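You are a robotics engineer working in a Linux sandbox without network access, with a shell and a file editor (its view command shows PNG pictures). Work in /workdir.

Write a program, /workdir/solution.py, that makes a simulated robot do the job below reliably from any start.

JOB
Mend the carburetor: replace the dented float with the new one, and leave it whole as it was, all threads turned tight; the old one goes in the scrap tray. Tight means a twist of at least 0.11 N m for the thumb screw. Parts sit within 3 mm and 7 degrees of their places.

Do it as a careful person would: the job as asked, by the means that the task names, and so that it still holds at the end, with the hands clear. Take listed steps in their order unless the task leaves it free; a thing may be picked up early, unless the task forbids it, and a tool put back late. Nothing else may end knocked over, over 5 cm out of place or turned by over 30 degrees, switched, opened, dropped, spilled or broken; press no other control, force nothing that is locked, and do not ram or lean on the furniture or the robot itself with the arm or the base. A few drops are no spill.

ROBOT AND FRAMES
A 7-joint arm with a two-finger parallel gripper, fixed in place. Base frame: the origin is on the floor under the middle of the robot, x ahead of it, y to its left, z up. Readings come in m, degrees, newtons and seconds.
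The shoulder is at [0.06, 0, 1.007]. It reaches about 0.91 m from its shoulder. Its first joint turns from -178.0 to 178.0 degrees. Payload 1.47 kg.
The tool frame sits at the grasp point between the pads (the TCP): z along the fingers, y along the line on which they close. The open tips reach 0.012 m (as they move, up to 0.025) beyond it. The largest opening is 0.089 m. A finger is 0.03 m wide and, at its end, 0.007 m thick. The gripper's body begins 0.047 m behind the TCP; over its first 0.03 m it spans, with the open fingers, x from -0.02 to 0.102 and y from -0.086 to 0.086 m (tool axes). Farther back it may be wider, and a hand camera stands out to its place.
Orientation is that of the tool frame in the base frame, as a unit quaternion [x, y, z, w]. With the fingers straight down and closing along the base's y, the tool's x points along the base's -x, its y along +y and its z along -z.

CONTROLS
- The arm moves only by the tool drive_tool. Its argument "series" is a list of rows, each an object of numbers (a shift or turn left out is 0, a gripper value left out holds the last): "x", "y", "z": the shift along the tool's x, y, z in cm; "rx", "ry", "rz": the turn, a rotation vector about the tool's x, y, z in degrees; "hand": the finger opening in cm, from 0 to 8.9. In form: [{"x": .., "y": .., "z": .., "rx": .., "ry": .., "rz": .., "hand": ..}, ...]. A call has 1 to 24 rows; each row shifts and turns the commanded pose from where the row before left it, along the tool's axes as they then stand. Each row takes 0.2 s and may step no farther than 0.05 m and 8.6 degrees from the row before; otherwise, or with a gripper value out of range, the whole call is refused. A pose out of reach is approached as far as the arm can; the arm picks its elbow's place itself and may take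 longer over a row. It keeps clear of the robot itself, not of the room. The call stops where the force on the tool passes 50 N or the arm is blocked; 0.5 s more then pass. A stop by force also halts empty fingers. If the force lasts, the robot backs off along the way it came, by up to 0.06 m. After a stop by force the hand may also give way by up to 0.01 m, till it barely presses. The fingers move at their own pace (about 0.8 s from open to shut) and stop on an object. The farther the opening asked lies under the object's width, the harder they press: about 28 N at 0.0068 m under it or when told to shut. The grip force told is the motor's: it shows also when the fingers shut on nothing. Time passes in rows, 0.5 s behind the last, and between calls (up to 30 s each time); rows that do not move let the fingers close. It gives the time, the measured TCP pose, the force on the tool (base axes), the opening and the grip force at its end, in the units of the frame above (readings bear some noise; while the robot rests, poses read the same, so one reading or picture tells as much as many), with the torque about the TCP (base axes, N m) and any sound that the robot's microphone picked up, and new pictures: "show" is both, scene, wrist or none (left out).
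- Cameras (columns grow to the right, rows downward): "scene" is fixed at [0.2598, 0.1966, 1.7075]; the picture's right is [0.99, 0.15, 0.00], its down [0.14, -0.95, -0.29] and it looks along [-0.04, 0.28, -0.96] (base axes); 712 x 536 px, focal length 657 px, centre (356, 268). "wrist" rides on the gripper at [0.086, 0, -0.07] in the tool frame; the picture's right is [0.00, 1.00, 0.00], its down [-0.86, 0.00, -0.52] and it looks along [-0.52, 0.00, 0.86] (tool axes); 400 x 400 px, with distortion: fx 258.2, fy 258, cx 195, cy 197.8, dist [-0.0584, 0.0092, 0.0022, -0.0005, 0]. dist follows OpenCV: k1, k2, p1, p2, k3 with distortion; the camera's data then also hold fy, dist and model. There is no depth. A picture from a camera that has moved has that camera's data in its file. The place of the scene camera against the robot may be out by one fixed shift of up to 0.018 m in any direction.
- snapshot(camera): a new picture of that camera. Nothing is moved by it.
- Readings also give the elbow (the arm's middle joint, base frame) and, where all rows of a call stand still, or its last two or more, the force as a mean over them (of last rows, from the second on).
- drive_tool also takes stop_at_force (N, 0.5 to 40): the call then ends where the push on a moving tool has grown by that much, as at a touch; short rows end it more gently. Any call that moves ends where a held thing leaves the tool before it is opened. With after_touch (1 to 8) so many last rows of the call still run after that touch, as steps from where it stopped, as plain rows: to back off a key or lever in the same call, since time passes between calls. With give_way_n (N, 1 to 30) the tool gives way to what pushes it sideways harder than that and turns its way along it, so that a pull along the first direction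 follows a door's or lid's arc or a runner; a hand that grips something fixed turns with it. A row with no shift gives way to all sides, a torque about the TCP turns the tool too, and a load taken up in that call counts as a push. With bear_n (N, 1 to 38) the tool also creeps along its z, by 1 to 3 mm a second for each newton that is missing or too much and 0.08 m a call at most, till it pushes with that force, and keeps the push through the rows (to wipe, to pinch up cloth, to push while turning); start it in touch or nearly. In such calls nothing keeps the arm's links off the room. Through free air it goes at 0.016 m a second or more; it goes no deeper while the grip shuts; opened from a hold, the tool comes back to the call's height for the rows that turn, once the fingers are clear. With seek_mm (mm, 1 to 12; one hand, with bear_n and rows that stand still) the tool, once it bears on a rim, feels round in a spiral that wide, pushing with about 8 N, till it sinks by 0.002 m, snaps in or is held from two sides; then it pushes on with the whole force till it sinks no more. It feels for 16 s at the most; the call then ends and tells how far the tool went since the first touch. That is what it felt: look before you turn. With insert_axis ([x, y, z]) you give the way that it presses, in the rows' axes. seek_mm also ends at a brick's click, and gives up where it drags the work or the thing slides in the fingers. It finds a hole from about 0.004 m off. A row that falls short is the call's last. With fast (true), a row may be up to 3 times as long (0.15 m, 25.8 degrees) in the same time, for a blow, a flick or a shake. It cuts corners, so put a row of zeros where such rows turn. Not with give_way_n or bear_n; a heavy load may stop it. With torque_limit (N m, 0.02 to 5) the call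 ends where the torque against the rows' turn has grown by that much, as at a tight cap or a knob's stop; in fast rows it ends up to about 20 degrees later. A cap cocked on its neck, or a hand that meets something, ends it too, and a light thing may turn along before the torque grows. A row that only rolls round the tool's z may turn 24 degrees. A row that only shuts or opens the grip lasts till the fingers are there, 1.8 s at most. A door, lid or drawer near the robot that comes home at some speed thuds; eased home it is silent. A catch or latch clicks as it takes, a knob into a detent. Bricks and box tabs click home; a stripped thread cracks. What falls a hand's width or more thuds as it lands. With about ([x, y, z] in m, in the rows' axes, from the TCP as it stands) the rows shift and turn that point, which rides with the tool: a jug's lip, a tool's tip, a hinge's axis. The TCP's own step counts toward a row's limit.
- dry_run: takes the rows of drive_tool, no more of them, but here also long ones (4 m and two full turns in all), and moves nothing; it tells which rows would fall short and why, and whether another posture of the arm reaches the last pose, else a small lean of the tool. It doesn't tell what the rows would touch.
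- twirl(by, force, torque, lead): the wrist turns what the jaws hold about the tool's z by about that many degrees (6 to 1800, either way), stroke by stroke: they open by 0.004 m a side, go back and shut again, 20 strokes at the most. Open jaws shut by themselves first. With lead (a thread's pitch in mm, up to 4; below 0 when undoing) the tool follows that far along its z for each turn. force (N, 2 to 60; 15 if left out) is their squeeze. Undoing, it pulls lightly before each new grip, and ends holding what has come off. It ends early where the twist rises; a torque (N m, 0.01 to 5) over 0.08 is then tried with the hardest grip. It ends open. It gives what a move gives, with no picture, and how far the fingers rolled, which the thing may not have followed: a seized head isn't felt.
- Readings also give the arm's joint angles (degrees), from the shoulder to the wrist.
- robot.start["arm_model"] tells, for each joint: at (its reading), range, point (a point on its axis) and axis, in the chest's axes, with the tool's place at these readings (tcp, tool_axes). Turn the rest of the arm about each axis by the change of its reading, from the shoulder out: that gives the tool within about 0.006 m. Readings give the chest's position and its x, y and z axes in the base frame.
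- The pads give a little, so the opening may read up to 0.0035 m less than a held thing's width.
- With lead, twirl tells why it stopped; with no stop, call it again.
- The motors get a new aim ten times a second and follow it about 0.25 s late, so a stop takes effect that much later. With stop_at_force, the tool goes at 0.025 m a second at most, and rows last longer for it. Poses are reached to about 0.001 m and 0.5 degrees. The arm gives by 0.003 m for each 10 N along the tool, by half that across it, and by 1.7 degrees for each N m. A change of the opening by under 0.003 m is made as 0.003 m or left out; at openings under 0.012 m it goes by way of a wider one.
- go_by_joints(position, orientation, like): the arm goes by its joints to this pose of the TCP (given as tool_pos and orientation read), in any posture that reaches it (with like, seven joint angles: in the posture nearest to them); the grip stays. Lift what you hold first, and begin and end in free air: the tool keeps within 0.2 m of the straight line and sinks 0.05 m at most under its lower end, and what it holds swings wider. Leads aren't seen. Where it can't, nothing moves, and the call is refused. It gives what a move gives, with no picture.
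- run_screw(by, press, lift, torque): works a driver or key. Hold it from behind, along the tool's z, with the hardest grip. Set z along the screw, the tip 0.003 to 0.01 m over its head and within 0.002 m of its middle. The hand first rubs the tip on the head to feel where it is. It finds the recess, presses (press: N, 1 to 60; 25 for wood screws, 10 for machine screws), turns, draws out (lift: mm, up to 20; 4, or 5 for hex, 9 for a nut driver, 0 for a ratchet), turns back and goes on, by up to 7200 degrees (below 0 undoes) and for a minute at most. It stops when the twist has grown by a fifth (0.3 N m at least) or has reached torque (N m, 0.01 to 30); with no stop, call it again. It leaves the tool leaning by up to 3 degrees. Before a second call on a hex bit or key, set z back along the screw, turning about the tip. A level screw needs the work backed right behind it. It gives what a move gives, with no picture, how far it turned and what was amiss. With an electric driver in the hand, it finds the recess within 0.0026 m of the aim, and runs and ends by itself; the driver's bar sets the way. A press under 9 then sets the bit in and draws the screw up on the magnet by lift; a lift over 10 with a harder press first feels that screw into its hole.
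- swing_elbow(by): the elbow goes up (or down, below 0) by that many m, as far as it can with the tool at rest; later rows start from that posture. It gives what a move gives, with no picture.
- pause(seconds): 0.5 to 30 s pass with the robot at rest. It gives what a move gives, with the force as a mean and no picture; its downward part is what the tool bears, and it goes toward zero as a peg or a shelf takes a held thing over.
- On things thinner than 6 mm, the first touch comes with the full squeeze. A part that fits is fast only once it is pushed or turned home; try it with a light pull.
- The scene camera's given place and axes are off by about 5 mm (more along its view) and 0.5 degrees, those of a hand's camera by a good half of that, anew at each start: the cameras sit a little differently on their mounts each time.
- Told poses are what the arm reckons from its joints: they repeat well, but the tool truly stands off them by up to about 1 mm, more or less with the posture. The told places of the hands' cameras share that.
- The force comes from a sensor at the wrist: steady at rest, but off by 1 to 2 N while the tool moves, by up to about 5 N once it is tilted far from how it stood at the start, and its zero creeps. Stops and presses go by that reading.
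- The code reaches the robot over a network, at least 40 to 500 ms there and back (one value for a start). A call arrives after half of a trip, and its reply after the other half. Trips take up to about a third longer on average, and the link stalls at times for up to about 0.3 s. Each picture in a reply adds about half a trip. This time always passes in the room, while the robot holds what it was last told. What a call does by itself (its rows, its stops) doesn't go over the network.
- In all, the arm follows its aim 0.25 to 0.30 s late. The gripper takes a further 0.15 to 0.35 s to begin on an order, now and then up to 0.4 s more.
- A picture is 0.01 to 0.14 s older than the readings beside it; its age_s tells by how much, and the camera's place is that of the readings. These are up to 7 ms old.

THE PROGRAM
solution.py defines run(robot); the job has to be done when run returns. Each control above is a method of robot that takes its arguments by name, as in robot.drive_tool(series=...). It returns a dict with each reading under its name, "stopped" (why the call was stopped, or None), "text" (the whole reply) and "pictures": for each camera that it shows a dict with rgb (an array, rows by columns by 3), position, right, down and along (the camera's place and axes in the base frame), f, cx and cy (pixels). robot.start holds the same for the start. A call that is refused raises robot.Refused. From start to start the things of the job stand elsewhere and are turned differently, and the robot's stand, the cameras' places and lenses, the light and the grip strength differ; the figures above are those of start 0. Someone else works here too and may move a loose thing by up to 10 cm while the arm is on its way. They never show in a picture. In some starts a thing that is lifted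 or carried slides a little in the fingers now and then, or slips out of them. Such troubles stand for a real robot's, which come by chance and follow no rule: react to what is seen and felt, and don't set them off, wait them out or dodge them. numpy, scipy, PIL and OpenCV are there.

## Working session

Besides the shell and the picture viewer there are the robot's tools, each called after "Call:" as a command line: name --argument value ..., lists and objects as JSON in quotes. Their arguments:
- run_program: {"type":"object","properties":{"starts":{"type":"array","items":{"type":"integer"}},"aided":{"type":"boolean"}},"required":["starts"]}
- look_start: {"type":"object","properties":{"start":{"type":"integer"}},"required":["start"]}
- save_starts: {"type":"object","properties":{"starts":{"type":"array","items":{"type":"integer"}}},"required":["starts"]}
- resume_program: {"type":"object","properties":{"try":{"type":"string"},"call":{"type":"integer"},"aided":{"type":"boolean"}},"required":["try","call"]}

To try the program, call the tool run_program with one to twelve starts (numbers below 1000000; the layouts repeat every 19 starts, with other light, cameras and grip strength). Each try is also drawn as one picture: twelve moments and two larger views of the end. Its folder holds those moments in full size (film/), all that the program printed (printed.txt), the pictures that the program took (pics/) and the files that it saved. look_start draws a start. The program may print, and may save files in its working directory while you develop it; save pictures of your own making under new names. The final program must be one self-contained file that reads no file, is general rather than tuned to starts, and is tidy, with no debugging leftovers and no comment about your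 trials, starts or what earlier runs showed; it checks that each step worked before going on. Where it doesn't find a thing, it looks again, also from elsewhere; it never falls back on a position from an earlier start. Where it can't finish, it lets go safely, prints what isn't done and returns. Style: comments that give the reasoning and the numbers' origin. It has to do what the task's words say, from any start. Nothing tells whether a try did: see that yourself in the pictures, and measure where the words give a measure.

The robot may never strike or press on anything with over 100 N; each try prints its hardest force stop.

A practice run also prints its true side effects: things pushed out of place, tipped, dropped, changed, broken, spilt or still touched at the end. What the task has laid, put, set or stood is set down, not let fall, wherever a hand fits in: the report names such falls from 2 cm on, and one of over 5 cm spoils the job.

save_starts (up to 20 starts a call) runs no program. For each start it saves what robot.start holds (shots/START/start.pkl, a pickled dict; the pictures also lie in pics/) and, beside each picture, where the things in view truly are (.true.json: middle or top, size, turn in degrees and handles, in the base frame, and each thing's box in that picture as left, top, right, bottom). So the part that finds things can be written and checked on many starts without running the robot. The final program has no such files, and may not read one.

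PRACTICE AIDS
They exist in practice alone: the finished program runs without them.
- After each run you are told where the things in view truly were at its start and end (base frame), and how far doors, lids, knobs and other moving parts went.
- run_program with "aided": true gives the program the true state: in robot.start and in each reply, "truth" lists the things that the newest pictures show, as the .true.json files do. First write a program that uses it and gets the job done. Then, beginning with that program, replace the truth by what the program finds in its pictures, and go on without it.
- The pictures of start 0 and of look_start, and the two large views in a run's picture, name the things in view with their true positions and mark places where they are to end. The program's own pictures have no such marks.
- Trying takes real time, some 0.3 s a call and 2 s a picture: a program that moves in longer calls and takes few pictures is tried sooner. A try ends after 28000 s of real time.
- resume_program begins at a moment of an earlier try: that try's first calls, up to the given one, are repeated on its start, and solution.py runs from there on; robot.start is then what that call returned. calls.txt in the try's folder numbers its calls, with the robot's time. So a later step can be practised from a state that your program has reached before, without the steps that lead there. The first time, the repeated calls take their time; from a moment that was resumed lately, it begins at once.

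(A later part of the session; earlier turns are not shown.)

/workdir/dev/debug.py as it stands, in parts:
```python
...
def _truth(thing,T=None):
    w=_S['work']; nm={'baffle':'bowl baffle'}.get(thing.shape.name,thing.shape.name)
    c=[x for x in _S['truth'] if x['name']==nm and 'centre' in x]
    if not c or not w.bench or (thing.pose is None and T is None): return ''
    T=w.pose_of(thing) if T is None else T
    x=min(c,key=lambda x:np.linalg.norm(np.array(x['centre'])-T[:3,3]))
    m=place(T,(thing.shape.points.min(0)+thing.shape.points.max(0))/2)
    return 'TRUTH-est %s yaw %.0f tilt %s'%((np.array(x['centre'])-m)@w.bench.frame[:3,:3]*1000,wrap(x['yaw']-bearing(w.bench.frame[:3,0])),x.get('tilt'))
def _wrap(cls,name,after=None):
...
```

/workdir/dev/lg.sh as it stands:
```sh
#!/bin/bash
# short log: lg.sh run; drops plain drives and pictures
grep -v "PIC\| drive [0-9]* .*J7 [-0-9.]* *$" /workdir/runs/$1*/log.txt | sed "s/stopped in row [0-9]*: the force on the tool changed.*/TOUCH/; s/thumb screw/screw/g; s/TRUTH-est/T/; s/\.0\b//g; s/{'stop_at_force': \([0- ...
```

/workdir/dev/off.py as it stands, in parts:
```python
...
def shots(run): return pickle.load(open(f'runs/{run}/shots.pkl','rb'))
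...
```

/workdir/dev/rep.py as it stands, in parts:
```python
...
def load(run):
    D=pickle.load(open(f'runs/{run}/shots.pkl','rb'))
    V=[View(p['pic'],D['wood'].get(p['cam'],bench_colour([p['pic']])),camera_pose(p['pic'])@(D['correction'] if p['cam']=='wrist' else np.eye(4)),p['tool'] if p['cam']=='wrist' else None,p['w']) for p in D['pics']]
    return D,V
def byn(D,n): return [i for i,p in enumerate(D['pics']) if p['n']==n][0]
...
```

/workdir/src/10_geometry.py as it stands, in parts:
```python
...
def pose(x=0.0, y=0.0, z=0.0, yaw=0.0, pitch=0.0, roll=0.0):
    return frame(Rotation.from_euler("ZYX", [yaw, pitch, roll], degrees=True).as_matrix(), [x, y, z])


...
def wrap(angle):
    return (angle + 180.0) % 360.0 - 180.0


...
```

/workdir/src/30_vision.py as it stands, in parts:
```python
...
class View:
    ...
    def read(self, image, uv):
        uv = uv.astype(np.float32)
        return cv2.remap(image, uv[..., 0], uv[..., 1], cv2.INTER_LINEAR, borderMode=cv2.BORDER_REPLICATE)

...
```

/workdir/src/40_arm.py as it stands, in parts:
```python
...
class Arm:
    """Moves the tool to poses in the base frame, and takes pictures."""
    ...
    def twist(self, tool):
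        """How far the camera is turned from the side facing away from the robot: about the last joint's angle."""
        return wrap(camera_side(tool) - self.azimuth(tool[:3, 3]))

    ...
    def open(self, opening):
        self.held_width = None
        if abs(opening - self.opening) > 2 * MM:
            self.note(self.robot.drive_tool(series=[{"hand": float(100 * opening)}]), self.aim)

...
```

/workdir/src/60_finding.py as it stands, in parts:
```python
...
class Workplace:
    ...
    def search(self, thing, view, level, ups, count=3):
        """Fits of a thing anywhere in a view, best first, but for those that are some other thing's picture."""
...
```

View /workdir/start0/pics/000_scene.png

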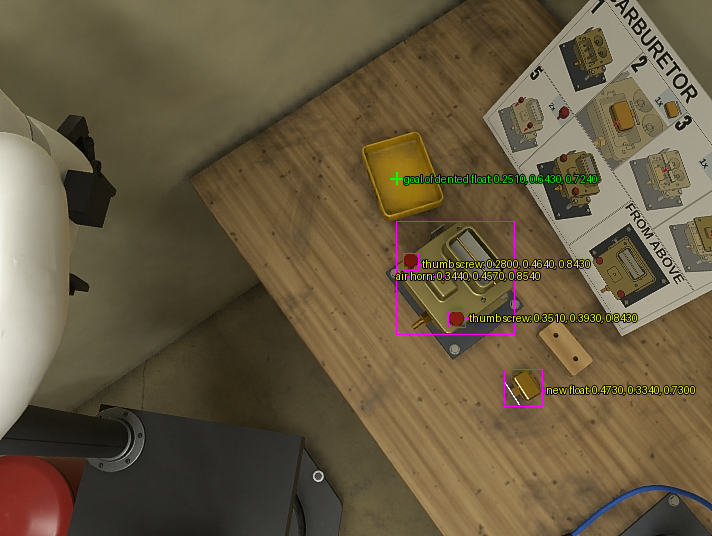

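```bash
cd /workdir; ls runs/016_start4 runs/016_start4/film; cat runs/016_start4/printed.txt | cut -c1-300; W=200 dev/lg.sh 016_start4 | head -50
```

```text
runs/016_start4:
calls.txt
film
film.png
log.txt
pics
printed.txt
shots.pkl
solution.py
state1.pkl

runs/016_start4/film:
00_0s.png
01_12s.png
02_26s.png
03_44s.png
04_55s.png
05_197s.png
06_242s.png
07_276s.png
08_310s.png
09_344s.png
10_388s.png
11_424s.png
Stopped: there is no room to take the thumb screw. Not done: take out the first screw; take out the second screw; lift off the air horn; lift out the baffle; put the dented float in the tray; fit the new float; put the baffle back; put the air horn back; tighten the first screw; tighten the second s
 0 0 #### STEP 0 find the carburetor
 0 0 > survey 
 2 4.6 go_by 0 [510.1 -65.7 1125 | -8.3 -19.9 179.9] F [-0.2, 0.1, 0] w 0.0887 J7 -9.4 
 21 26.1 = search scrap tray [-247.2 -8.4 -115 | -161.5 -0 0]0.75 [98.7 274.9 -115 | -121.7 -0 0]0.07 cpu 0.6
 21 26.1 = search screw block [170.2 94.2 -115 | 180 -0 0]1.00 [-195.4 -242.8 -115 | -179.7 -0 0]0.31 
 21 26.1 = search new float [187 -66.1 -104.7 | -137.7 -0 0]0.58 [329.4 230.6 -104.7 | 52.2 0 -0]0.50 cpu 1
 21 26.1 cal [0.3 1.3 5.3 | -0.3 -0 0] C [465.3 -71.2 834.1 | -90 -0 0] [('scrap tray', '[-247.2 -8.4 -115 | -161.5 -0 0]'), ('screw block', '[170.2 94.2 -115 | 180 -0 0]'), ('new float', '[187 -66.1 
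 21 26.1 #### STEP 1 take out the first screw
 21 26.1 > locate screw block
 23 35.3 = search screw block [170.2 93.6 -115 | -179.9 -0 0]1.00 [188.7 -87.7 -115 | 88 0 0]0.20 cpu 0.6
 28 45.2 = search screw block [170.2 93.6 -115 | -179.9 -0 0]1.00 [188.7 -87.7 -115 | 88 0 0]0.20 cpu 0.6
 28 45.2 = refine screw block [170.2 93.6 -115 | 180 0 0] sup 1.00 seen 1.00 col 1.00 T [-1.4 1.2 1. ] yaw 0 tilt 0 
 28 45.2 = recognise screw block [170.2 93.6 -115 | 180 0 0] cpu 1
 28 45.2 > bring screw Seat
 28 45.2 = plan screw Seat grip [-0 0 17.1 | 180 0 180] cost 0+2 tool [50 -40 35.1 | 30 0 180] open 0.032 -> Seat 
 28 45.2 > pick screw
 33 52.3 = confirm screw True [50 -40 18 | -150 -0 0] d [ 0.2 -0.2 -0. ] 1.9 sup 0.84 seen 0.86 col 0.96 T [-1.3 0.8 0.9] yaw 0 tilt 0
 36 55.5 = confirm screw True [50.1 -40.1 18 | -150 -0 0] d [ 0.2 -0.4 0. ] 5.2 sup 0.93 seen 0.77 col 0.98 T [-1.4 1.1 0.9] yaw 0 tilt 0
 37 57.1 > unscrew screw
 38 121.3 twirl 0  [48.5 -39 38.1 | -140.3 -0 -179.2] F [-0.1, -0.1, -0.1] w 0.0293 J7 -147.3 {'ft_torque': [0.01, -0.02, -0.01], 'grip_force': 0, 'fingers rolled': -910, 'strokes': 6}
 39 197.1 twirl 0  [48.9 -38.7 40.5 | -130.2 0.6 -180] F [0, 0.1, -0.2] w 0.0293 J7 -155.1 {'ft_torque': [-0.02, 0.01, 0], 'grip_force': 0.1, 'fingers rolled': -910, 'strokes': 6}
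 40 228.1 twirl 0  [48 -39.5 45.8 | -130.3 0.8 179.8] F [0.2, 0.2, -0.2] w 0.0199 J7 -154.3 it has come off its thread and is still held {'ft_torque': [-0.03, 0.03, -0.01], 'grip_force': 28.2, 'finger
 41 229.3 > put Seat
 43 234.1 drive 24 [138.8 43.9 66 | 103.9 0.6 -179.8] F [0.1, 0.2, -0.1] w 0 J7 -41.8 stopped in row 17: the held thing left the tool; the commanded pose is now the measured on {'heard': 'thud', 'stop
 43 234.1 !! put Seat Dropped it slipped out of the fingers
 43 234.1 > recover screw
 44 235 swing 0 {'by': 0.2} [138.8 43.9 66 | 104 0.5 -179.9] F [0, 0.2, 0.1] w 0 J7 -41.9 {'out of reach, approached as far as the arm can': 'row 1'}
 44 235 > locate screw
 46 237.5 = search screw [183.9 -47.9 -99.1 | 83.8 -90 -84.6]0.84 [185.1 -46.7 -99.1 | 83.8 -90 172.1]0.64 cpu 1.2
 50 246.3 = search screw [183.9 -47.9 -99.1 | 83.8 -90 -84.6]0.84 [185.1 -46.7 -99.1 | 83.8 -90 172.1]0.64 cpu 1.2
 50 246.3 = search screw [187.8 -52.8 -109 | 86.7 0 -180]0.52 
 50 246.3 = search screw [186.2 -47.3 -89 | 84.3 0 0]0.23 
 50 246.3 = refine screw [183.7 -49.8 -105.2 | 84.2 -90 -87.9] sup 0.75 seen 1.00 col 0.96 T [-1.8 0.2 1.1] yaw -93 tilt 90 
 50 246.3 = recognise screw [183.7 -49.8 -105.2 | 84.2 -90 -87.9] cpu 2
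 50 246.3 !! plan screw Seat Trouble there is no room to take the screw
 50 246.3 > recover screw
 51 251.1 swing 0 {'by': 0.2} [204.1 -52.3 8.9 | -21.4 -4.9 -179.7] F [0, 0.1, 0] w 0 J7 76.1 {'out of reach, approached as far as the arm can': 'row 1'}
 51 251.1 > locate screw
 53 254.2 = search screw [182.8 -50.2 -105.2 | 84.1 -90 -86.7]0.93 [185.1 -50.8 -105.2 | 83.7 -90 -174.9]0.53 cpu 1.4
 57 263.9 = search screw [182.8 -50.2 -105.2 | 84.1 -90 -86.7]0.93 [185.1 -50.8 -105.2 | 83.7 -90 -174.9]0.53 cpu 1.3
 57 263.9 = search screw [184.7 -51 -109 | 96.8 0 -180]0.48 
 57 263.9 = search screw [187.2 -48.8 -89 | 81.6 0 -0]0.73 
 57 263.9 = refine screw [183.2 -50.4 -105.2 | 84.5 -90 -87] sup 0.86 seen 1.00 col 0.97 T [-1.3 0.6 1.1] yaw -93 tilt 90 
 57 263.9 = recognise screw [183.2 -50.4 -105.2 | 84.5 -90 -87] cpu 2.1
 57 263.9 !! plan screw Seat Trouble there is no room to take the screw
 57 263.9 > recover screw
 58 268.6 swing 0 {'by': 0.2} [203.3 -54.2 1.9 | -21.5 -5 -180] F [0.1, 0.1, 0] w 0 J7 89.3 {'out of reach, approached as far as the arm can': 'row 1'}
 58 268.6 > locate screw
 60 271.7 = search screw [183.3 -51 -105.2 | 84.1 -90 -86.4]0.98 [185.4 -51.5 -105.2 | 83.7 -90 -175.3]0.59 cpu 1.4
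 64 280.9 = search screw [183.3 -51 -105.2 | 84.1 -90 -86.4]0.98 [185.4 -51.5 -105.2 | 83.7 -90 -175.3]0.59 cpu 1.3
```

```bash
cd /workdir; python3 dev/rep.py 016_start4 "[46,48,50,53]" n 400; python3 - <<'P'
import sys; sys.argv=['x']
exec(open('dev/rep.py').read())
D,V=load('016_start4')
for n in (46,53):
    for x in D['pics'][byn(D,n)]['truth']['things'] if isinstance(D['pics'][byn(D,n)]['truth'],dict) else D['pics'][byn(D,n)]['truth']: print(n,{k:v for k,v in x.items() if k!='box'})
P
```

```text
46 {'name': 'new float', 'centre': [0.383, -0.266, 0.73], 'size': [0.042, 0.041, 0.021], 'yaw': 108.0, 'tilt': 0, 'foot_top_z': [0.72, 0.741]}
46 {'name': 'air horn', 'centre': [0.466, -0.07, 0.854], 'size': [0.12, 0.12, 0.038], 'yaw': -90.0, 'tilt': 0, 'foot_top_z': [0.835, 0.873]}
46 {'name': 'thumb screw', 'centre': [0.426, -0.02, 0.843], 'size': [0.02, 0.02, 0.033], 'yaw': -90.0, 'tilt': 0, 'foot_top_z': [0.827, 0.86]}
46 {'name': 'thumb screw', 'centre': [0.415, -0.263, 0.73], 'size': [0.02, 0.02, 0.033], 'yaw': 177.0, 'tilt': 90, 'foot_top_z': [0.717, 0.743]}
46 {'name': 'screw block', 'centre': [0.56, -0.24, 0.729], 'size': [0.08, 0.04, 0.018], 'yaw': -90.0, 'tilt': 0, 'foot_top_z': [0.72, 0.738]}
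46 {'name': 'leaflet', 'centre': [0.743, -0.167, 0.853], 'size': [0.42, 0.193, 0.265], 'yaw': -96.0, 'tilt': 0, 'foot_top_z': [0.72, 0.985]}
46 {'name': 'coil lead', 'centre': [0.492, -0.474, 0.816], 'corners': [[0.392, -0.445, 0.728], [0.481, -0.541, 0.897], [0.526, -0.466, 0.82], [0.392, -0.445, 0.728]], 'top_z': 0.927}
46 {'name': 'lead boot', 'centre': [0.368, -0.445, 0.729], 'size': [0.018, 0.018, 0.052], 'yaw': -91.0, 'tilt': 92, 'foot_top_z': [0.716, 0.742]}
46 {'name': 'lead boot', 'centre': [0.4, -0.511, 0.729], 'size': [0.018, 0.018, 0.052], 'yaw': 0.0, 'tilt': 90, 'foot_top_z': [0.716, 0.741]}
46 {'name': 'lead boot', 'centre': [0.334, -0.511, 0.729], 'size': [0.018, 0.018, 0.052], 'yaw': 0.0, 'tilt': 90, 'foot_top_z': [0.716, 0.741]}
46 {'name': 'scrap tray', 'centre': [0.454, 0.178, 0.734], 'size': [0.13, 0.1, 0.028], 'yaw': -71.0, 'tilt': 0, 'foot_top_z': [0.72, 0.748]}
46 {'name': 'lead boot', 'centre': [0.367, -0.566, 0.729], 'size': [0.018, 0.018, 0.052], 'yaw': 0.0, 'tilt': 90, 'foot_top_z': [0.716, 0.741]}
46 {'name': 'lead boot', 'centre': [0.301, -0.566, 0.729], 'size': [0.018, 0.018, 0.052], 'yaw': 0.0, 'tilt': 90, 'foot_top_z': [0.716, 0.741]}
53 {'name': 'new float', 'centre': [0.383, -0.266, 0.73], 'size': [0.042, 0.041, 0.021], 'yaw': 108.0, 'tilt': 0, 'foot_top_z': [0.72, 0.741]}
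53 {'name': 'air horn', 'centre': [0.466, -0.07, 0.854], 'size': [0.12, 0.12, 0.038], 'yaw': -90.0, 'tilt': 0, 'foot_top_z': [0.835, 0.873]}
53 {'name': 'thumb screw', 'centre': [0.426, -0.02, 0.843], 'size': [0.02, 0.02, 0.033], 'yaw': -90.0, 'tilt': 0, 'foot_top_z': [0.827, 0.86]}
53 {'name': 'thumb screw', 'centre': [0.415, -0.263, 0.73], 'size': [0.02, 0.02, 0.033], 'yaw': 177.0, 'tilt': 90, 'foot_top_z': [0.717, 0.743]}
53 {'name': 'screw block', 'centre': [0.56, -0.24, 0.729], 'size': [0.08, 0.04, 0.018], 'yaw': -90.0, 'tilt': 0, 'foot_top_z': [0.72, 0.738]}
53 {'name': 'lead boot', 'centre': [0.368, -0.445, 0.729], 'size': [0.018, 0.018, 0.052], 'yaw': -91.0, 'tilt': 92, 'foot_top_z': [0.716, 0.742]}
53 {'name': 'coil lead', 'centre': [0.492, -0.474, 0.816], 'corners': [[0.392, -0.445, 0.728], [0.481, -0.541, 0.897], [0.526, -0.466, 0.82], [0.392, -0.445, 0.728]], 'top_z': 0.927}
53 {'name': 'lead boot', 'centre': [0.4, -0.511, 0.729], 'size': [0.018, 0.018, 0.052], 'yaw': 0.0, 'tilt': 90, 'foot_top_z': [0.716, 0.741]}
53 {'name': 'lead boot', 'centre': [0.334, -0.511, 0.729], 'size': [0.018, 0.018, 0.052], 'yaw': 0.0, 'tilt': 90, 'foot_top_z': [0.716, 0.741]}
53 {'name': 'lead boot', 'centre': [0.367, -0.566, 0.729], 'size': [0.018, 0.018, 0.052], 'yaw': 0.0, 'tilt': 90, 'foot_top_z': [0.716, 0.741]}
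53 {'name': 'lead boot', 'centre': [0.301, -0.566, 0.729], 'size': [0.018, 0.018, 0.052], 'yaw': 0.0, 'tilt': 90, 'foot_top_z': [0.716, 0.741]}
53 {'name': 'leaflet', 'centre': [0.743, -0.167, 0.853], 'size': [0.42, 0.193, 0.265], 'yaw': -96.0, 'tilt': 0, 'foot_top_z': [0.72, 0.985]}
53 {'name': 'scrap tray', 'centre': [0.454, 0.178, 0.734], 'size': [0.13, 0.1, 0.028], 'yaw': -71.0, 'tilt': 0, 'foot_top_z': [0.72, 0.748]}
```

View /workdir/v/m.png

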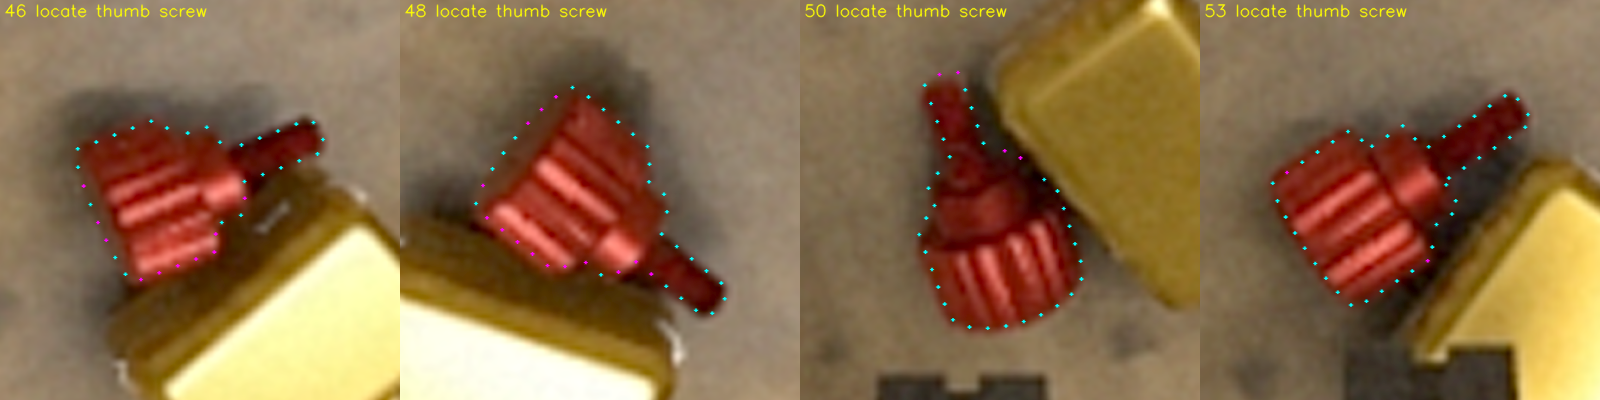

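```bash
cd /workdir; cat > dev/t11.py <<'P'
import sys,re; sys.argv=['x']
exec(open('dev/rep.py').read())
import matplotlib; matplotlib.use('Agg'); import matplotlib.pyplot as plt
P
python3 -c "import matplotlib" 2>&1 | tail -1
cat > dev/t11.py <<'P'
import sys,re; sys.argv=['x']
exec(open('dev/rep.py').read())
for run in ('016_start2','016_start5','016_start0'):
    D=pickle.load(open(f'runs/{run}/shots.pkl','rb')); C=D['C']; a=Arm.__new__(Arm); a.shoulder=np.array([.06,0,1.007]); out=[]
    for l in open(f'runs/{run}/log.txt'):
        m=re.match(r'\s*(\d+)\s+\S+\s+(drive|twirl|swing).*?\[(\S+) (\S+) (\S+) \| (\S+) (\S+) (\S+)\].*J7 (\S+)',l)
        if m and int(m[1])>21:
            v=[float(m[i]) for i in range(3,10)]; T=C@pose(*np.array(v[:3])/1000,*v[3:6]); out.append((int(m[1]),m[2][0],round(a.twist(T)),round(wrap(v[6]+a.twist(T)))))
    print(run,' '.join(f'{n}{k if k!="d" else ""}:{t}/{o}' for i,(n,k,t,o) in enumerate(out) if i==0 or abs(o-out[i-1][3])>3))
P
python3 dev/t11.py | cut -c1-1500; python3 - <<'P'
import pickle
s=pickle.load(open('/workdir/shots/0/start.pkl','rb')); print(s['arm_model'])
P
```

```text
ModuleNotFoundError: No module named 'matplotlib'
016_start2 22:0/31 24:73/24 26:-73/17 30:21/-2 34:21/5 51:66/-1 53:0/4 55:-66/9 58:38/0 65t:158/5 70:-7/5 82:-65/17 86:66/8 90:76/15 99:99/8 100:99/17 102:99/22 108:65/-14 110:0/-29 112:-65/-21 114:-71/-7 118:71/-14 121:-16/5 129:5/-13 130:5/-8 132:4/2 137:5/-7 138:66/-26 140:0/-30 142:-65/-21 144:-71/-8 150:0/15 154:-72/11 157:-16/2 165:1/11 178:0/17 182:0/19 185:71/8 187:-71/12 189:-143/-6 190:-143/-27 193:-144/-59 196:-143/-10 199:24/5 200:45/11 212:73/2 214:-73/11 217:-134/3 221:-134/-10 224:-134/1 225:-134/6 226:-16/-5 233:-15/-5 234:-66/15 236:0/20 238:66/13 241:4/23 242:4/18 245:4/-14 248:4/19 249:4/24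 250:-16/-6 258:-65/15 260:0/29 265:99/40 272:99/34 273:76/30 281:65/24 285:-65/10 288:-40/-20 295:-41/-15 296:6/1 309:67/-16 313:-66/-6 315:-16/22 316:-16/27 323:-16/21 333t:-147/4 338:67/-15 340:0/-19 342:-66/-9 344:-65/34 346:0/46 348:65/29
016_start5 22:0/8 24:73/13 30:26/-8 37t:155/1 42:-2/-4 51:-67/4 53:0/-7 55:66/-16 58:41/-5 79:66/-17 81:0/-6 84:-66/9 89:80/0 106:65/-16 108:0/-2 110:-65/18 114:0/8 116:72/-6 119:-11/4 127:13/18 130:13/10 135:13/15 138:0/43 142:-71/26 144:0/32 148:0/36 150:72/29 152:-72/23 164:-2/28 168:-1/23 172:-66/37 174:0/48 176:66/31 179:0/48 180:0/55 182:73/37 184:-73/23 189:-82/31 192:-82/25 193:-82/13 194:-12/29 205:0/43 207:67/37 211:13/44 214:13/49 217:13/43 218:13/39 219:-11/26 229:0/39 241:48/34 242:80/40 252:65/34 256:-65/24 259:12/28 266:12/21 273t:-145/0 275t:44/1 278:67/-10 282:-67/-2 284:10/4 285:10/10 292:10/4 293:-4/-10 300t:165/-20 302t:-54/-7 304:-67/-1 306:0/-8 308:67/-12 311:66/-18 315:-66/-9
016_start0 22:0/24 24:73/17 27:-73/12 39t:-169/20 40t:-169/16 44:-139/46
{'at': [105.02, -19.83, 0.18, 109.19, 0.05, 90.6, -74.66], 'range': [[-175.0, 175.0], [-116.0, 118.0], [-175.0, 175.0], [-3.0, 181.0], [-175.0, 175.0], [-95.0, 178.0], [-175.0, 175.0]], 'point': [[0.06, 0.0, 0.0], [0.06, 0.0, 0.0], [0.0858, -0.096, 0.2756], [0.0728, -0.0483, 0.2934], [-0.0168, 0.2813, 0.3748], [-0.0168, 0.2813, 0.3748], [-0.0367, 0.3547, 0.2778]], 'axis': [[0.0, 0.0, 1.0], [-0.9658, -0.2592, 0.0], [0.0879, -0.3276, 0.9407], [-0.965, -0.2621, -0.0011], [-0.2621, 0.965, 0.0112], [-0.965, -0.2621, -0.0003], [0.0001, 0.0007, -1.0]], 'slides': [False, False, False, False, False, False, False], 'tcp': [-0.0367, 0.3548, 0.128], 'tool_axes': [[-1.0, 0.0025, -0.0001], [0.0025, 1.0, 0.0007], [0.0001, 0.0007, -1.0]]}
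```

```bash
cd /workdir; for s in 0 6; do W=330 dev/lg.sh 016_start$s | grep -v "search\|refine\|recognise" | sed -n '8,26p' | sed "s/'ft_torque[^]]*], //"; done; grep -h twirl runs/016_start[2345]/log.txt | sed "s/'ft_torque[^]]*], //; s/{'by.*lead': -\?1[^}]*}//; s/  */ /g" | cut -c1-200
```

```text
 29 47.5 = plan screw Seat grip [-0 0 17.1 | 180 0 180] cost 0+1 tool [50 -40 35.1 | 120.3 0 -180] open 0.032 -> Seat 
 29 47.5 > pick screw
 34 56.9 = confirm screw True [50 -40 18 | -59.7 -0 -0] d [ 0.8 0.4 -0. ] 1.5 sup 0.83 seen 0.86 col 0.96 T [0.7 0.5 1.6] yaw 0 tilt 0
 37 60.1 = confirm screw True [50.4 -39.8 18 | -59.7 -0 -0] d [ 0.6 -0.5 0. ] 0.9 sup 0.88 seen 0.77 col 0.94 T [0.4 0.8 1.6] yaw 0 tilt 0
 38 61.8 > unscrew screw
 39 126.9 twirl 0  [50.1 -38.7 40.1 | -69.8 0.4 179.8] F [-0.4, -0.2, 0.2] w 0.0297 J7 -171.5 {'grip_force': 0, 'fingers rolled': -890, 'strokes': 6}
 40 200.7 twirl 0  [50.4 -38.5 44.8 | -69.9 -0.2 179.2] F [-0.5, 0, 0.1] w 0.0297 J7 -175.2 {'grip_force': 0.1, 'fingers rolled': -900, 'strokes': 6}
 41 245.4 twirl 0  [50 -38.8 51.6 | -69.5 0.1 179.9] F [-0.2, 0, -0.1] w 0.0201 J7 -175.5 it has come off its thread and is still held {'grip_force': 27.7, 'fingers rolled': -540, 'strokes': 4}
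 42 246.5 > put Seat
 44 249.6 drive 15 [80.2 -9.8 61.8 | -44.3 0.1 179.9] F [-0.2, -0.1, 0] w 0.0201 J7 -175 {'out of reach, approached as far as the arm can': 'row 4 (row 4: joint 7 at its end (1 is at the shoulder); short by 0.009 m and 5 degrees)'}
 44 249.6 !! put Seat Trouble the arm did not arrive: out of reach
 44 249.6 > recover screw
 45 250.6 swing 0 {'by': 0.2} [80.5 -9.7 61.7 | -44.3 0.1 179.9] F [-0.2, -0.5, -0.2] w 0.0201 J7 -175.2 {'out of reach, approached as far as the arm can': 'row 1'}
 45 250.6 > put Seat
 46 252.2 drive 12 [84.5 -8.8 59.7 | -43.8 0.1 179.9] F [-0.4, -0.2, -0.1] w 0.0201 J7 -175.2 {'out of reach, approached as far as the arm can': 'row 1 (row 1: joint 7 at its end (1 is at the shoulder); short by 0.012 m and 7 degrees)'}
 46 252.2 !! put Seat Trouble the arm did not arrive: out of reach
 46 252.2 > recover screw
 47 253.2 swing 0 {'by': 0.2} [84.4 -8.7 59.7 | -43.8 0.1 179.9] F [-0.2, -0.1, 0] w 0.0201 J7 -175.2 {'out of reach, approached as far as the arm can': 'row 1'}
 47 253.2 > put Seat
 28 47.2 = plan screw Seat grip [-0 0 17.1 | 180 0 180] cost 0+2 tool [50 -40 35.1 | 120 0 180] open 0.032 -> Seat 
 28 47.2 > pick screw
 33 56.4 = confirm screw True [50 -40 18 | -60 -0 0] d [ 0.6 -0. -0. ] 3.2 sup 0.83 seen 0.88 col 0.96 T [ 0.9 -0.2 -0. ] yaw 0 tilt 0
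 36 59.9 = confirm screw True [50.3 -40 18 | -60 -0 0] d [ 0.6 -0.1 -0. ] 0.5 sup 0.91 seen 0.77 col 0.96 T [ 0.6 -0.1 -0. ] yaw 0 tilt 0
 37 61.6 > unscrew screw
 38 127.6 twirl 0  [51.2 -40.2 36.3 | -69.7 0.7 -180] F [0.1, 0, 0.3] w 0.0292 J7 -157.9 {'grip_force': 0, 'fingers rolled': -890, 'strokes': 6}
 39 203.8 twirl 0  [51.6 -40.3 38.3 | -69.6 0.4 179.2] F [0, 0.2, -0.2] w 0.0292 J7 -157.4 {'grip_force': 0.1, 'fingers rolled': -900, 'strokes': 6}
 40 248.9 twirl 0  [51 -39.6 44.5 | -68.8 0.1 179.4] F [0, 0.1, -0.3] w 0.0201 J7 -158.7 it has come off its thread and is still held {'grip_force': 27.9, 'fingers rolled': -540, 'strokes': 4}
 41 250.4 > put Seat
 43 252.9 drive 15 [81.6 -11 61.2 | -44.6 0.2 179.5] F [0.2, 0.1, -0.2] w 0.0201 J7 -175.3 {'out of reach, approached as far as the arm can': 'row 4 (row 4: joint 7 at its end (1 is at the shoulder); short by 0.01 m and 6 degrees)'}
 43 252.9 !! put Seat Trouble the arm did not arrive: out of reach
 43 252.9 > recover screw
 44 253.9 swing 0 {'by': 0.2} [81.3 -10.9 61.6 | -44.6 0.2 179.6] F [0.2, 0.1, -0.1] w 0.0201 J7 -175.2 {'out of reach, approached as far as the arm can': 'row 1'}
 44 253.9 > put Seat
 45 254.9 drive 12 [81.3 -10.9 61.5 | -44.6 0.2 179.6] F [0.2, 0.1, -0.1] w 0.0201 J7 -175.2 {'out of reach, approached as far as the arm can': 'row 1 (row 1: joint 7 at its end (1 is at the shoulder); short by 0.014 m and 7 degrees)'}
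 45 254.9 !! put Seat Trouble the arm did not arrive: out of reach
 45 254.9 > recover screw
 46 255.9 swing 0 {'by': 0.2} [81.3 -10.9 61.6 | -44.6 0.2 179.6] F [0.3, 0.2, -0.3] w 0.0201 J7 -175.2 {'out of reach, approached as far as the arm can': 'row 1'}
 46 255.9 > put Seat
 37 142.9 twirl 0 [51.0 -39.2 36.7 | -82.9 0.3 180.0] F [0.1, -0.7, -0.4] w 0.0292 J7 -175.4 {'grip_force': 0.1, 'fingers rolled': -901.0, 'strokes': 7}
 38 216.7 twirl 0 [50.8 -39.5 38.5 | -102.8 -0.2 179.6] F [0.0, -0.7, -0.3] w 0.0292 J7 -157.0 {'grip_force': 0.0, 'fingers rolled': -880.0, 'strokes': 6}
 39 261.1 twirl 0 [51.2 -39.2 45.0 | -112.9 -0.7 -179.9] F [0.1, -1.0, -1.0] w 0.02 J7 -147.0 it has come off its thread and is still held {'grip_force': 27.8, 'fingers rolled': -530.0, 'strokes': 4}
 65 382.1 twirl 0 [-49.4 -39.7 37.9 | -89.9 0.1 -179.6] F [-0.1, -1.1, -0.7] w 0.0296 J7 -152.9 {'grip_force': 0.0, 'fingers rolled': -841.0, 'strokes': 7}
 66 456.1 twirl 0 [-49.1 -39.6 41.0 | -90.4 0.7 179.7] F [-0.1, -1.4, -0.8] w 0.0296 J7 -152.6 {'grip_force': 0.1, 'fingers rolled': -900.0, 'strokes': 6}
 67 501.0 twirl 0 [-49.2 -40.5 47.7 | -90.2 0.3 179.3] F [0.1, -1.2, -1.2] w 0.02 J7 -153.9 it has come off its thread and is still held {'grip_force': 28.0, 'fingers rolled': -540.0, 'strokes': 4}
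 304 1057.2 twirl 0 [50.7 -38.7 36.6 | -55.5 0.8 -179.7] F [0.5, -1.3, 0.4] w 0.0289 J7 155.5 {'grip_force': 0.2, 'fingers rolled': 1060.0, 'strokes': 7}
 305 1118.2 twirl 0 [51.2 -40.2 34.1 | -55.4 0.8 -179.3] F [0.4, -1.7, 0.5] w 0.0289 J7 156.0 {'grip_force': 0.0, 'fingers rolled': 900.0, 'strokes': 6}
 306 1152.5 twirl 0 [50.3 -39.4 33.5 | 156.1 -0.7 179.4] F [0.7, -1.7, 0.6] w 0.0289 J7 -55.8 the twist at the wrist rose to the torque asked for {'grip_force': 0.0, 'fingers rolled': 207.0, 'strokes'
 333 1260.7 twirl 0 [-49.4 -39.7 36.2 | -35.4 -0.1 -179.4] F [1.2, -1.6, 0.4] w 0.0292 J7 151.5 {'grip_force': 0.1, 'fingers rolled': 1040.0, 'strokes': 7}
 334 1322.2 twirl 0 [-49.0 -39.5 33.7 | -35.7 -0.7 179.9] F [0.9, -1.3, 0.4] w 0.0292 J7 150.8 {'grip_force': 0.0, 'fingers rolled': 900.0, 'strokes': 6}
 335 1356.6 twirl 0 [-49.1 -39.5 32.9 | 147.7 0.8 -179.9] F [1.3, -1.7, 0.8] w 0.0289 J7 -29.8 the twist at the wrist rose to the torque asked for {'grip_force': 0.1, 'fingers rolled': 233.0, 'strokes
 38 137.2 twirl 0 [49.9 -41.4 38.2 | -120.3 -0.1 -179.5] F [-0.6, 0.1, -0.2] w 0.0295 J7 -152.5 {'grip_force': 0.1, 'fingers rolled': -840.0, 'strokes': 6}
 39 210.6 twirl 0 [50.3 -41.2 40.6 | -120.2 0.7 179.7] F [-0.1, 0.4, -0.1] w 0.0295 J7 -153.4 {'grip_force': 0.1, 'fingers rolled': -900.0, 'strokes': 6}
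 40 256.3 twirl 0 [50.3 -41.4 46.2 | -120.4 0.4 179.5] F [-0.6, 0.5, -0.5] w 0.0199 J7 -153.9 it has come off its thread and is still held {'grip_force': 27.8, 'fingers rolled': -540.0, 'strokes': 4}
 68 376.7 twirl 0 [-50.1 -41.1 36.9 | -110.1 0.3 -179.8] F [-0.9, 0.4, -0.6] w 0.0293 J7 -149.4 {'grip_force': 0.0, 'fingers rolled': -911.0, 'strokes': 7}
 69 450.6 twirl 0 [-49.7 -41.0 39.3 | -109.9 0.4 179.4] F [-0.8, 0.4, -0.8] w 0.0293 J7 -150.5 {'grip_force': 0.0, 'fingers rolled': -900.0, 'strokes': 6}
 70 481.5 twirl 0 [-49.7 -41.3 44.3 | -110.3 0.3 179.2] F [-0.8, 0.0, -0.6] w 0.0199 J7 -150.8 it has come off its thread and is still held {'grip_force': 28.4, 'fingers rolled': -360.0, 'strokes': 3}
 38 121.3 twirl 0 [48.5 -39.0 38.1 | -140.3 -0.0 -179.2] F [-0.1, -0.1, -0.1] w 0.0293 J7 -147.3 {'grip_force': 0.0, 'fingers rolled': -910.0, 'strokes': 6}
 39 197.1 twirl 0 [48.9 -38.7 40.5 | -130.2 0.6 -180.0] F [0.0, 0.1, -0.2] w 0.0293 J7 -155.1 {'grip_force': 0.1, 'fingers rolled': -910.0, 'strokes': 6}
 40 228.1 twirl 0 [48.0 -39.5 45.8 | -130.3 0.8 179.8] F [0.2, 0.2, -0.2] w 0.0199 J7 -154.3 it has come off its thread and is still held {'grip_force': 28.2, 'fingers rolled': -360.0, 'strokes': 3}
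 37 135.5 twirl 0 [48.6 -40.6 37.4 | -110.7 -0.5 -179.4] F [0.0, 0.2, 0.2] w 0.0296 J7 -153.5 {'grip_force': 0.0, 'fingers rolled': -851.0, 'strokes': 7}
 38 210.9 twirl 0 [48.9 -40.4 39.8 | -110.7 0.3 -179.5] F [0.0, 0.1, 0.1] w 0.0296 J7 -151.6 {'grip_force': 0.1, 'fingers rolled': -900.0, 'strokes': 6}
 39 256.1 twirl 0 [48.6 -40.9 46.3 | -110.8 0.7 179.8] F [0.1, 0.0, -0.5] w 0.0201 J7 -151.4 it has come off its thread and is still held {'grip_force': 27.8, 'fingers rolled': -540.0, 'strokes': 4}
 65 362.1 twirl 0 [-51.0 -40.2 37.3 | -99.7 0.3 -179.7] F [0.1, 0.2, -0.4] w 0.0296 J7 -151.0 {'grip_force': 0.0, 'fingers rolled': -830.0, 'strokes': 6}
 66 436.8 twirl 0 [-51.0 -40.3 40.0 | -99.9 0.7 179.2] F [0.1, -0.2, 0.0] w 0.0296 J7 -151.1 {'grip_force': 0.0, 'fingers rolled': -900.0, 'strokes': 6}
 67 481.3 twirl 0 [-51.0 -41.0 46.6 | -100.5 0.0 179.2] F [0.3, -0.2, -0.5] w 0.0201 J7 -150.7 it has come off its thread and is still held {'grip_force': 27.9, 'fingers rolled': -540.0, 'strokes': 4}
 273 918.6 twirl 0 [48.8 -40.6 37.5 | -50.8 0.1 -179.1] F [0.2, -0.4, 0.2] w 0.0292 J7 144.8 {'grip_force': 0.1, 'fingers rolled': 1040.0, 'strokes': 7}
 274 979.5 twirl 0 [48.9 -40.7 34.2 | -60.9 -0.6 -179.6] F [0.2, -0.4, 0.4] w 0.0292 J7 152.8 {'grip_force': 0.0, 'fingers rolled': 910.0, 'strokes': 6}
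 275 1013.8 twirl 0 [49.4 -40.8 32.9 | 138.0 0.3 179.8] F [0.2, -0.2, 0.1] w 0.0289 J7 -42.4 the twist at the wrist rose to the torque asked for {'grip_force': 0.1, 'fingers rolled': 208.0, 'strokes':
 300 1117.2 twirl 0 [-50.5 -40.8 40.6 | -86.1 0.8 179.7] F [0.3, 0.0, 0.0] w 0.0296 J7 175.2 {'grip_force': 0.0, 'fingers rolled': 1090.0, 'strokes': 7}
 301 1178.9 twirl 0 [-50.8 -39.7 39.1 | -87.2 1.0 179.3] F [0.1, 0.0, 0.4] w 0.0296 J7 175.5 {'grip_force': 0.1, 'fingers rolled': 900.0, 'strokes': 6}
 302 1214.1 twirl 0 [-51.0 -40.6 38.3 | 55.7 -0.1 -179.2] F [0.2, -0.3, 0.2] w 0.0303 J7 46.6 the twist at the wrist rose to the torque asked for {'grip_force': 0.0, 'fingers rolled': 259.0, 'strokes'
```

```bash
cd /workdir; grep -rh "dry" runs/*/printed.txt runs/*/log.txt runs/*/calls.txt 2>/dev/null | head -5 | cut -c1-600; cat > solution.py <<'P'
import numpy as np
def run(robot):
    s=robot.start
    def show(o): print({k:v for k,v in o.items() if k not in('pictures','truth')})
    show(robot.dry_run(series=[{'z':10},{'rz':90},{'x':-20}]))
    show(robot.dry_run(series=[{'z':10},{'rz':-90},{'rz':-90},{'x':-20}]))
    show(robot.dry_run(series=[{'z':20},{'ry':-60},{'x':-20}]))
    show(robot.dry_run(series=[{'z':20},{'ry':60},{'x':-90},{'x':90}]))
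    show(robot.dry_run(series=[{'z':20},{'y':-30},{'y':30}]))
P
```

```text
(no output)
```

Call:
run_program --starts '[0]' --aided true

```text
start 0: the program ran to its end; ended at 1 s after 5 calls; force stops 0; side effects: none; picture: runs/017_start0/film.png
truly, at the start (base frame, m): new float middle [0.473, 0.334, 0.73], turned 129.0 degrees; air horn middle [0.344, 0.457, 0.854], turned -45.0 degrees; thumb screw middle [0.28, 0.464, 0.843], turned -45.0 degrees; thumb screw middle [0.351, 0.393, 0.843], turned -45.0 degrees; scrap top [0.251, 0.643, 0.724], turned -64.0 degrees
truly, at the end (base frame, m): new float middle [0.473, 0.334, 0.73], turned 129.0 degrees; air horn middle [0.344, 0.457, 0.854], turned -45.0 degrees; thumb screw middle [0.28, 0.464, 0.843], turned -45.0 degrees; thumb screw middle [0.351, 0.393, 0.843], turned -45.0 degrees; scrap top [0.251, 0.643, 0.724], turned -64.0 degrees
{'stopped': None, 'text': "would fall short: row 3 (row 3: the arm would meet the robot's body; short by 0.06 m and 0.0 degrees; no clear posture reaches the last pose from here)", 'would fall short': "row 3 (row 3: the arm would meet the robot's body; short by 0.06 m and 0.0 degrees; no clear posture reaches the last pose from here)"}
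{'stopped': None, 'text': 'would fall short: row 3, 4 (row 3: joint 1, 7 at its end (1 is at the shoulder); short by 0.001 m and 49.0 degrees; another posture of the arm reaches the last pose)', 'would fall short': 'row 3, 4 (row 3: joint 1, 7 at its end (1 is at the shoulder); short by 0.001 m and 49.0 degrees; another posture of the arm reaches the last pose)'}
{'stopped': None, 'text': "would fall short: row 2, 3 (row 2: the arm would meet the robot's body; short by 0.0 m and 32.0 degrees; no clear posture reaches the last pose from here; it does with the tool turned by [0.0, 15.0, 0.0] degrees about the base axes)", 'would fall short': "row 2, 3 (row 2: the arm would meet the robot's body; short by 0.0 m and 32.0 degrees; no clear posture reaches the last pose from here; it does with the tool turned by [0.0, 15.0, 0.0] degrees about the base axes)"}
{'stopped': None, 'text': 'would fall short: row 3, 4 (row 3: joint 2 at its end (1 is at the shoulder); short by 0.297 m and 0.0 degrees; another posture of the arm reaches the last pose)', 'would fall short': 'row 3, 4 (row 3: joint 2 at its end (1 is at the shoulder); short by 0.297 m and 0.0 degrees; another posture of the arm reaches the last pose)'}
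{'stopped': None, 'text': "would fall short: row 2, 3 (row 2: the arm would meet the robot's body; short by 0.156 m and 0.0 degrees; another posture of the arm reaches the last pose)", 'would fall short': "row 2, 3 (row 2: the arm would meet the robot's body; short by 0.156 m and 0.0 degrees; another posture of the arm reaches the last pose)"}
```

```bash
cd /workdir; grep -h "regard\|= lower" runs/016_start[235]/log.txt | sed "s/\.0\b//g; s/  */ /g; s/= regard//; s/TRUTH-est/T/; s/taken [^]]*]//; s/cpu.*//" | cut -c1-170 | awk 'NR>0' | grep -v "lower" | awk '{print}' | sed -n '1,200p' | python3 -c "
import sys,re
for l in sys.stdin:
    m=re.findall(r'\((\S+) \[([^]]*)\] (\S+)\)',l); t=re.search(r'T \[([^]]*)\]',l)
    z=[float(x[1].split()[2]) for x in m]; tz=float(t[1].split()[2]) if t else 0
    if abs(z[0])>1.6 or abs(tz)>1.8 or float(m[0][0])<.55: print(l.strip())
"
```

```text
44 271  [0 0 17.1 | 180 0 180]  (0.61 [-0.1 -0.4 -1.4] -0) (0.78 [-0. -0.5 -1.2] -2.9) T [0.3 0.1 2. ] yaw -29 tilt 1
46 274.2  [0 0 17.1 | 180 0 180]  (0.65 [-0.1 -0.3 -1.3] -0) (0.71 [-0. -0.3 -1.2] -2.8) T [-0.2 0.7 2.5] yaw -29 tilt 1
297 982.1  [0.3 0 17.7 | 0 0 180]  (0.77 [-0. -0.1 -0.5] -0) (0.75 [-0. -0.1 -0.6] 0.2) T [-0.3 2.1 2. ] yaw 32 tilt 0
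299 984.6  [0.3 0 17.7 | 0 0 180]  (0.65 [-0. -0.5 -0.7] -0) (0.61 [-0. -0.5 -0.9] 0.3) T [-1. 1.9 2.2] yaw 32 tilt 0
302 989.7  [0.3 0 17.7 | 0 0 180]  (0.69 [-0.1 -0.4 -0.4] -0) (0.63 [-0. -0.4 -0.2] -1.6) T [-0.6 1.9 2. ] yaw 32 tilt 0
328 1188.4  [-0.2 0 16.9 | 0 0 180]  (0.86 [-0. -0.6 -1. ] -0) (0.89 [-0. -0.6 -1. ] -0.1) T [-0.5 1.1 2.3] yaw -70 tilt 0
331 1193.3  [-0.2 0 16.9 | 0 0 180]  (0.75 [-0. -0.4 -1.2] -0) (0.76 [-0. -0.4 -1.1] -0.7) T [-0.3 1.5 2.2] yaw -70 tilt 0
44 265.4  [-0 0 17.1 | 0 0 180]  (0.74 [-0. 0.5 1.8] -0) (0.75 [-0. 0.5 1.9] -1.7) T [-0.5 -0.5 -0.5] yaw -44 tilt 1
167 655.1  [-3.2 0 24.4 | 90 -0 -163.6]  (0.61 [-0.1 0.8 -1.1] 0) (0.71 [-0. 0.1 8.4] 16.4) T [-0.9 0.4 7.2] yaw 25 tilt 0
268 848.1  [-0.7 0 14.2 | -0 -0 180]  (0.94 [-0.1 0.4 -2.6] -0) (0.94 [-0. 0.4 -2.5] -1) T [-0.5 -1.2 -0.7] yaw -44 tilt 0
270 850.5  [-0.7 0 14.4 | -0 -0 180]  (0.88 [-0. 0.6 -2.4] -0) (0.88 [-0. 0.5 -2.7] 4.2) T [-0. -0.4 -0.8] yaw -44 tilt 0
295 1045.5  [0.4 0 14.9 | -0 -0 180]  (0.77 [-0.1 0.9 -2.2] -0) (0.77 [-0. 1. -2.2] -0.8) T [-0.6 -1.2 -1.9] yaw -47 tilt 0
297 1048  [0.4 0 17.1 | 0 0 180]  (0.75 [-0.1 0.9 -1.8] -0) (0.72 [-0. 0.9 -1.8] -1.1) T [-0.4 -1.3 -0.2] yaw -47 tilt 0
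```

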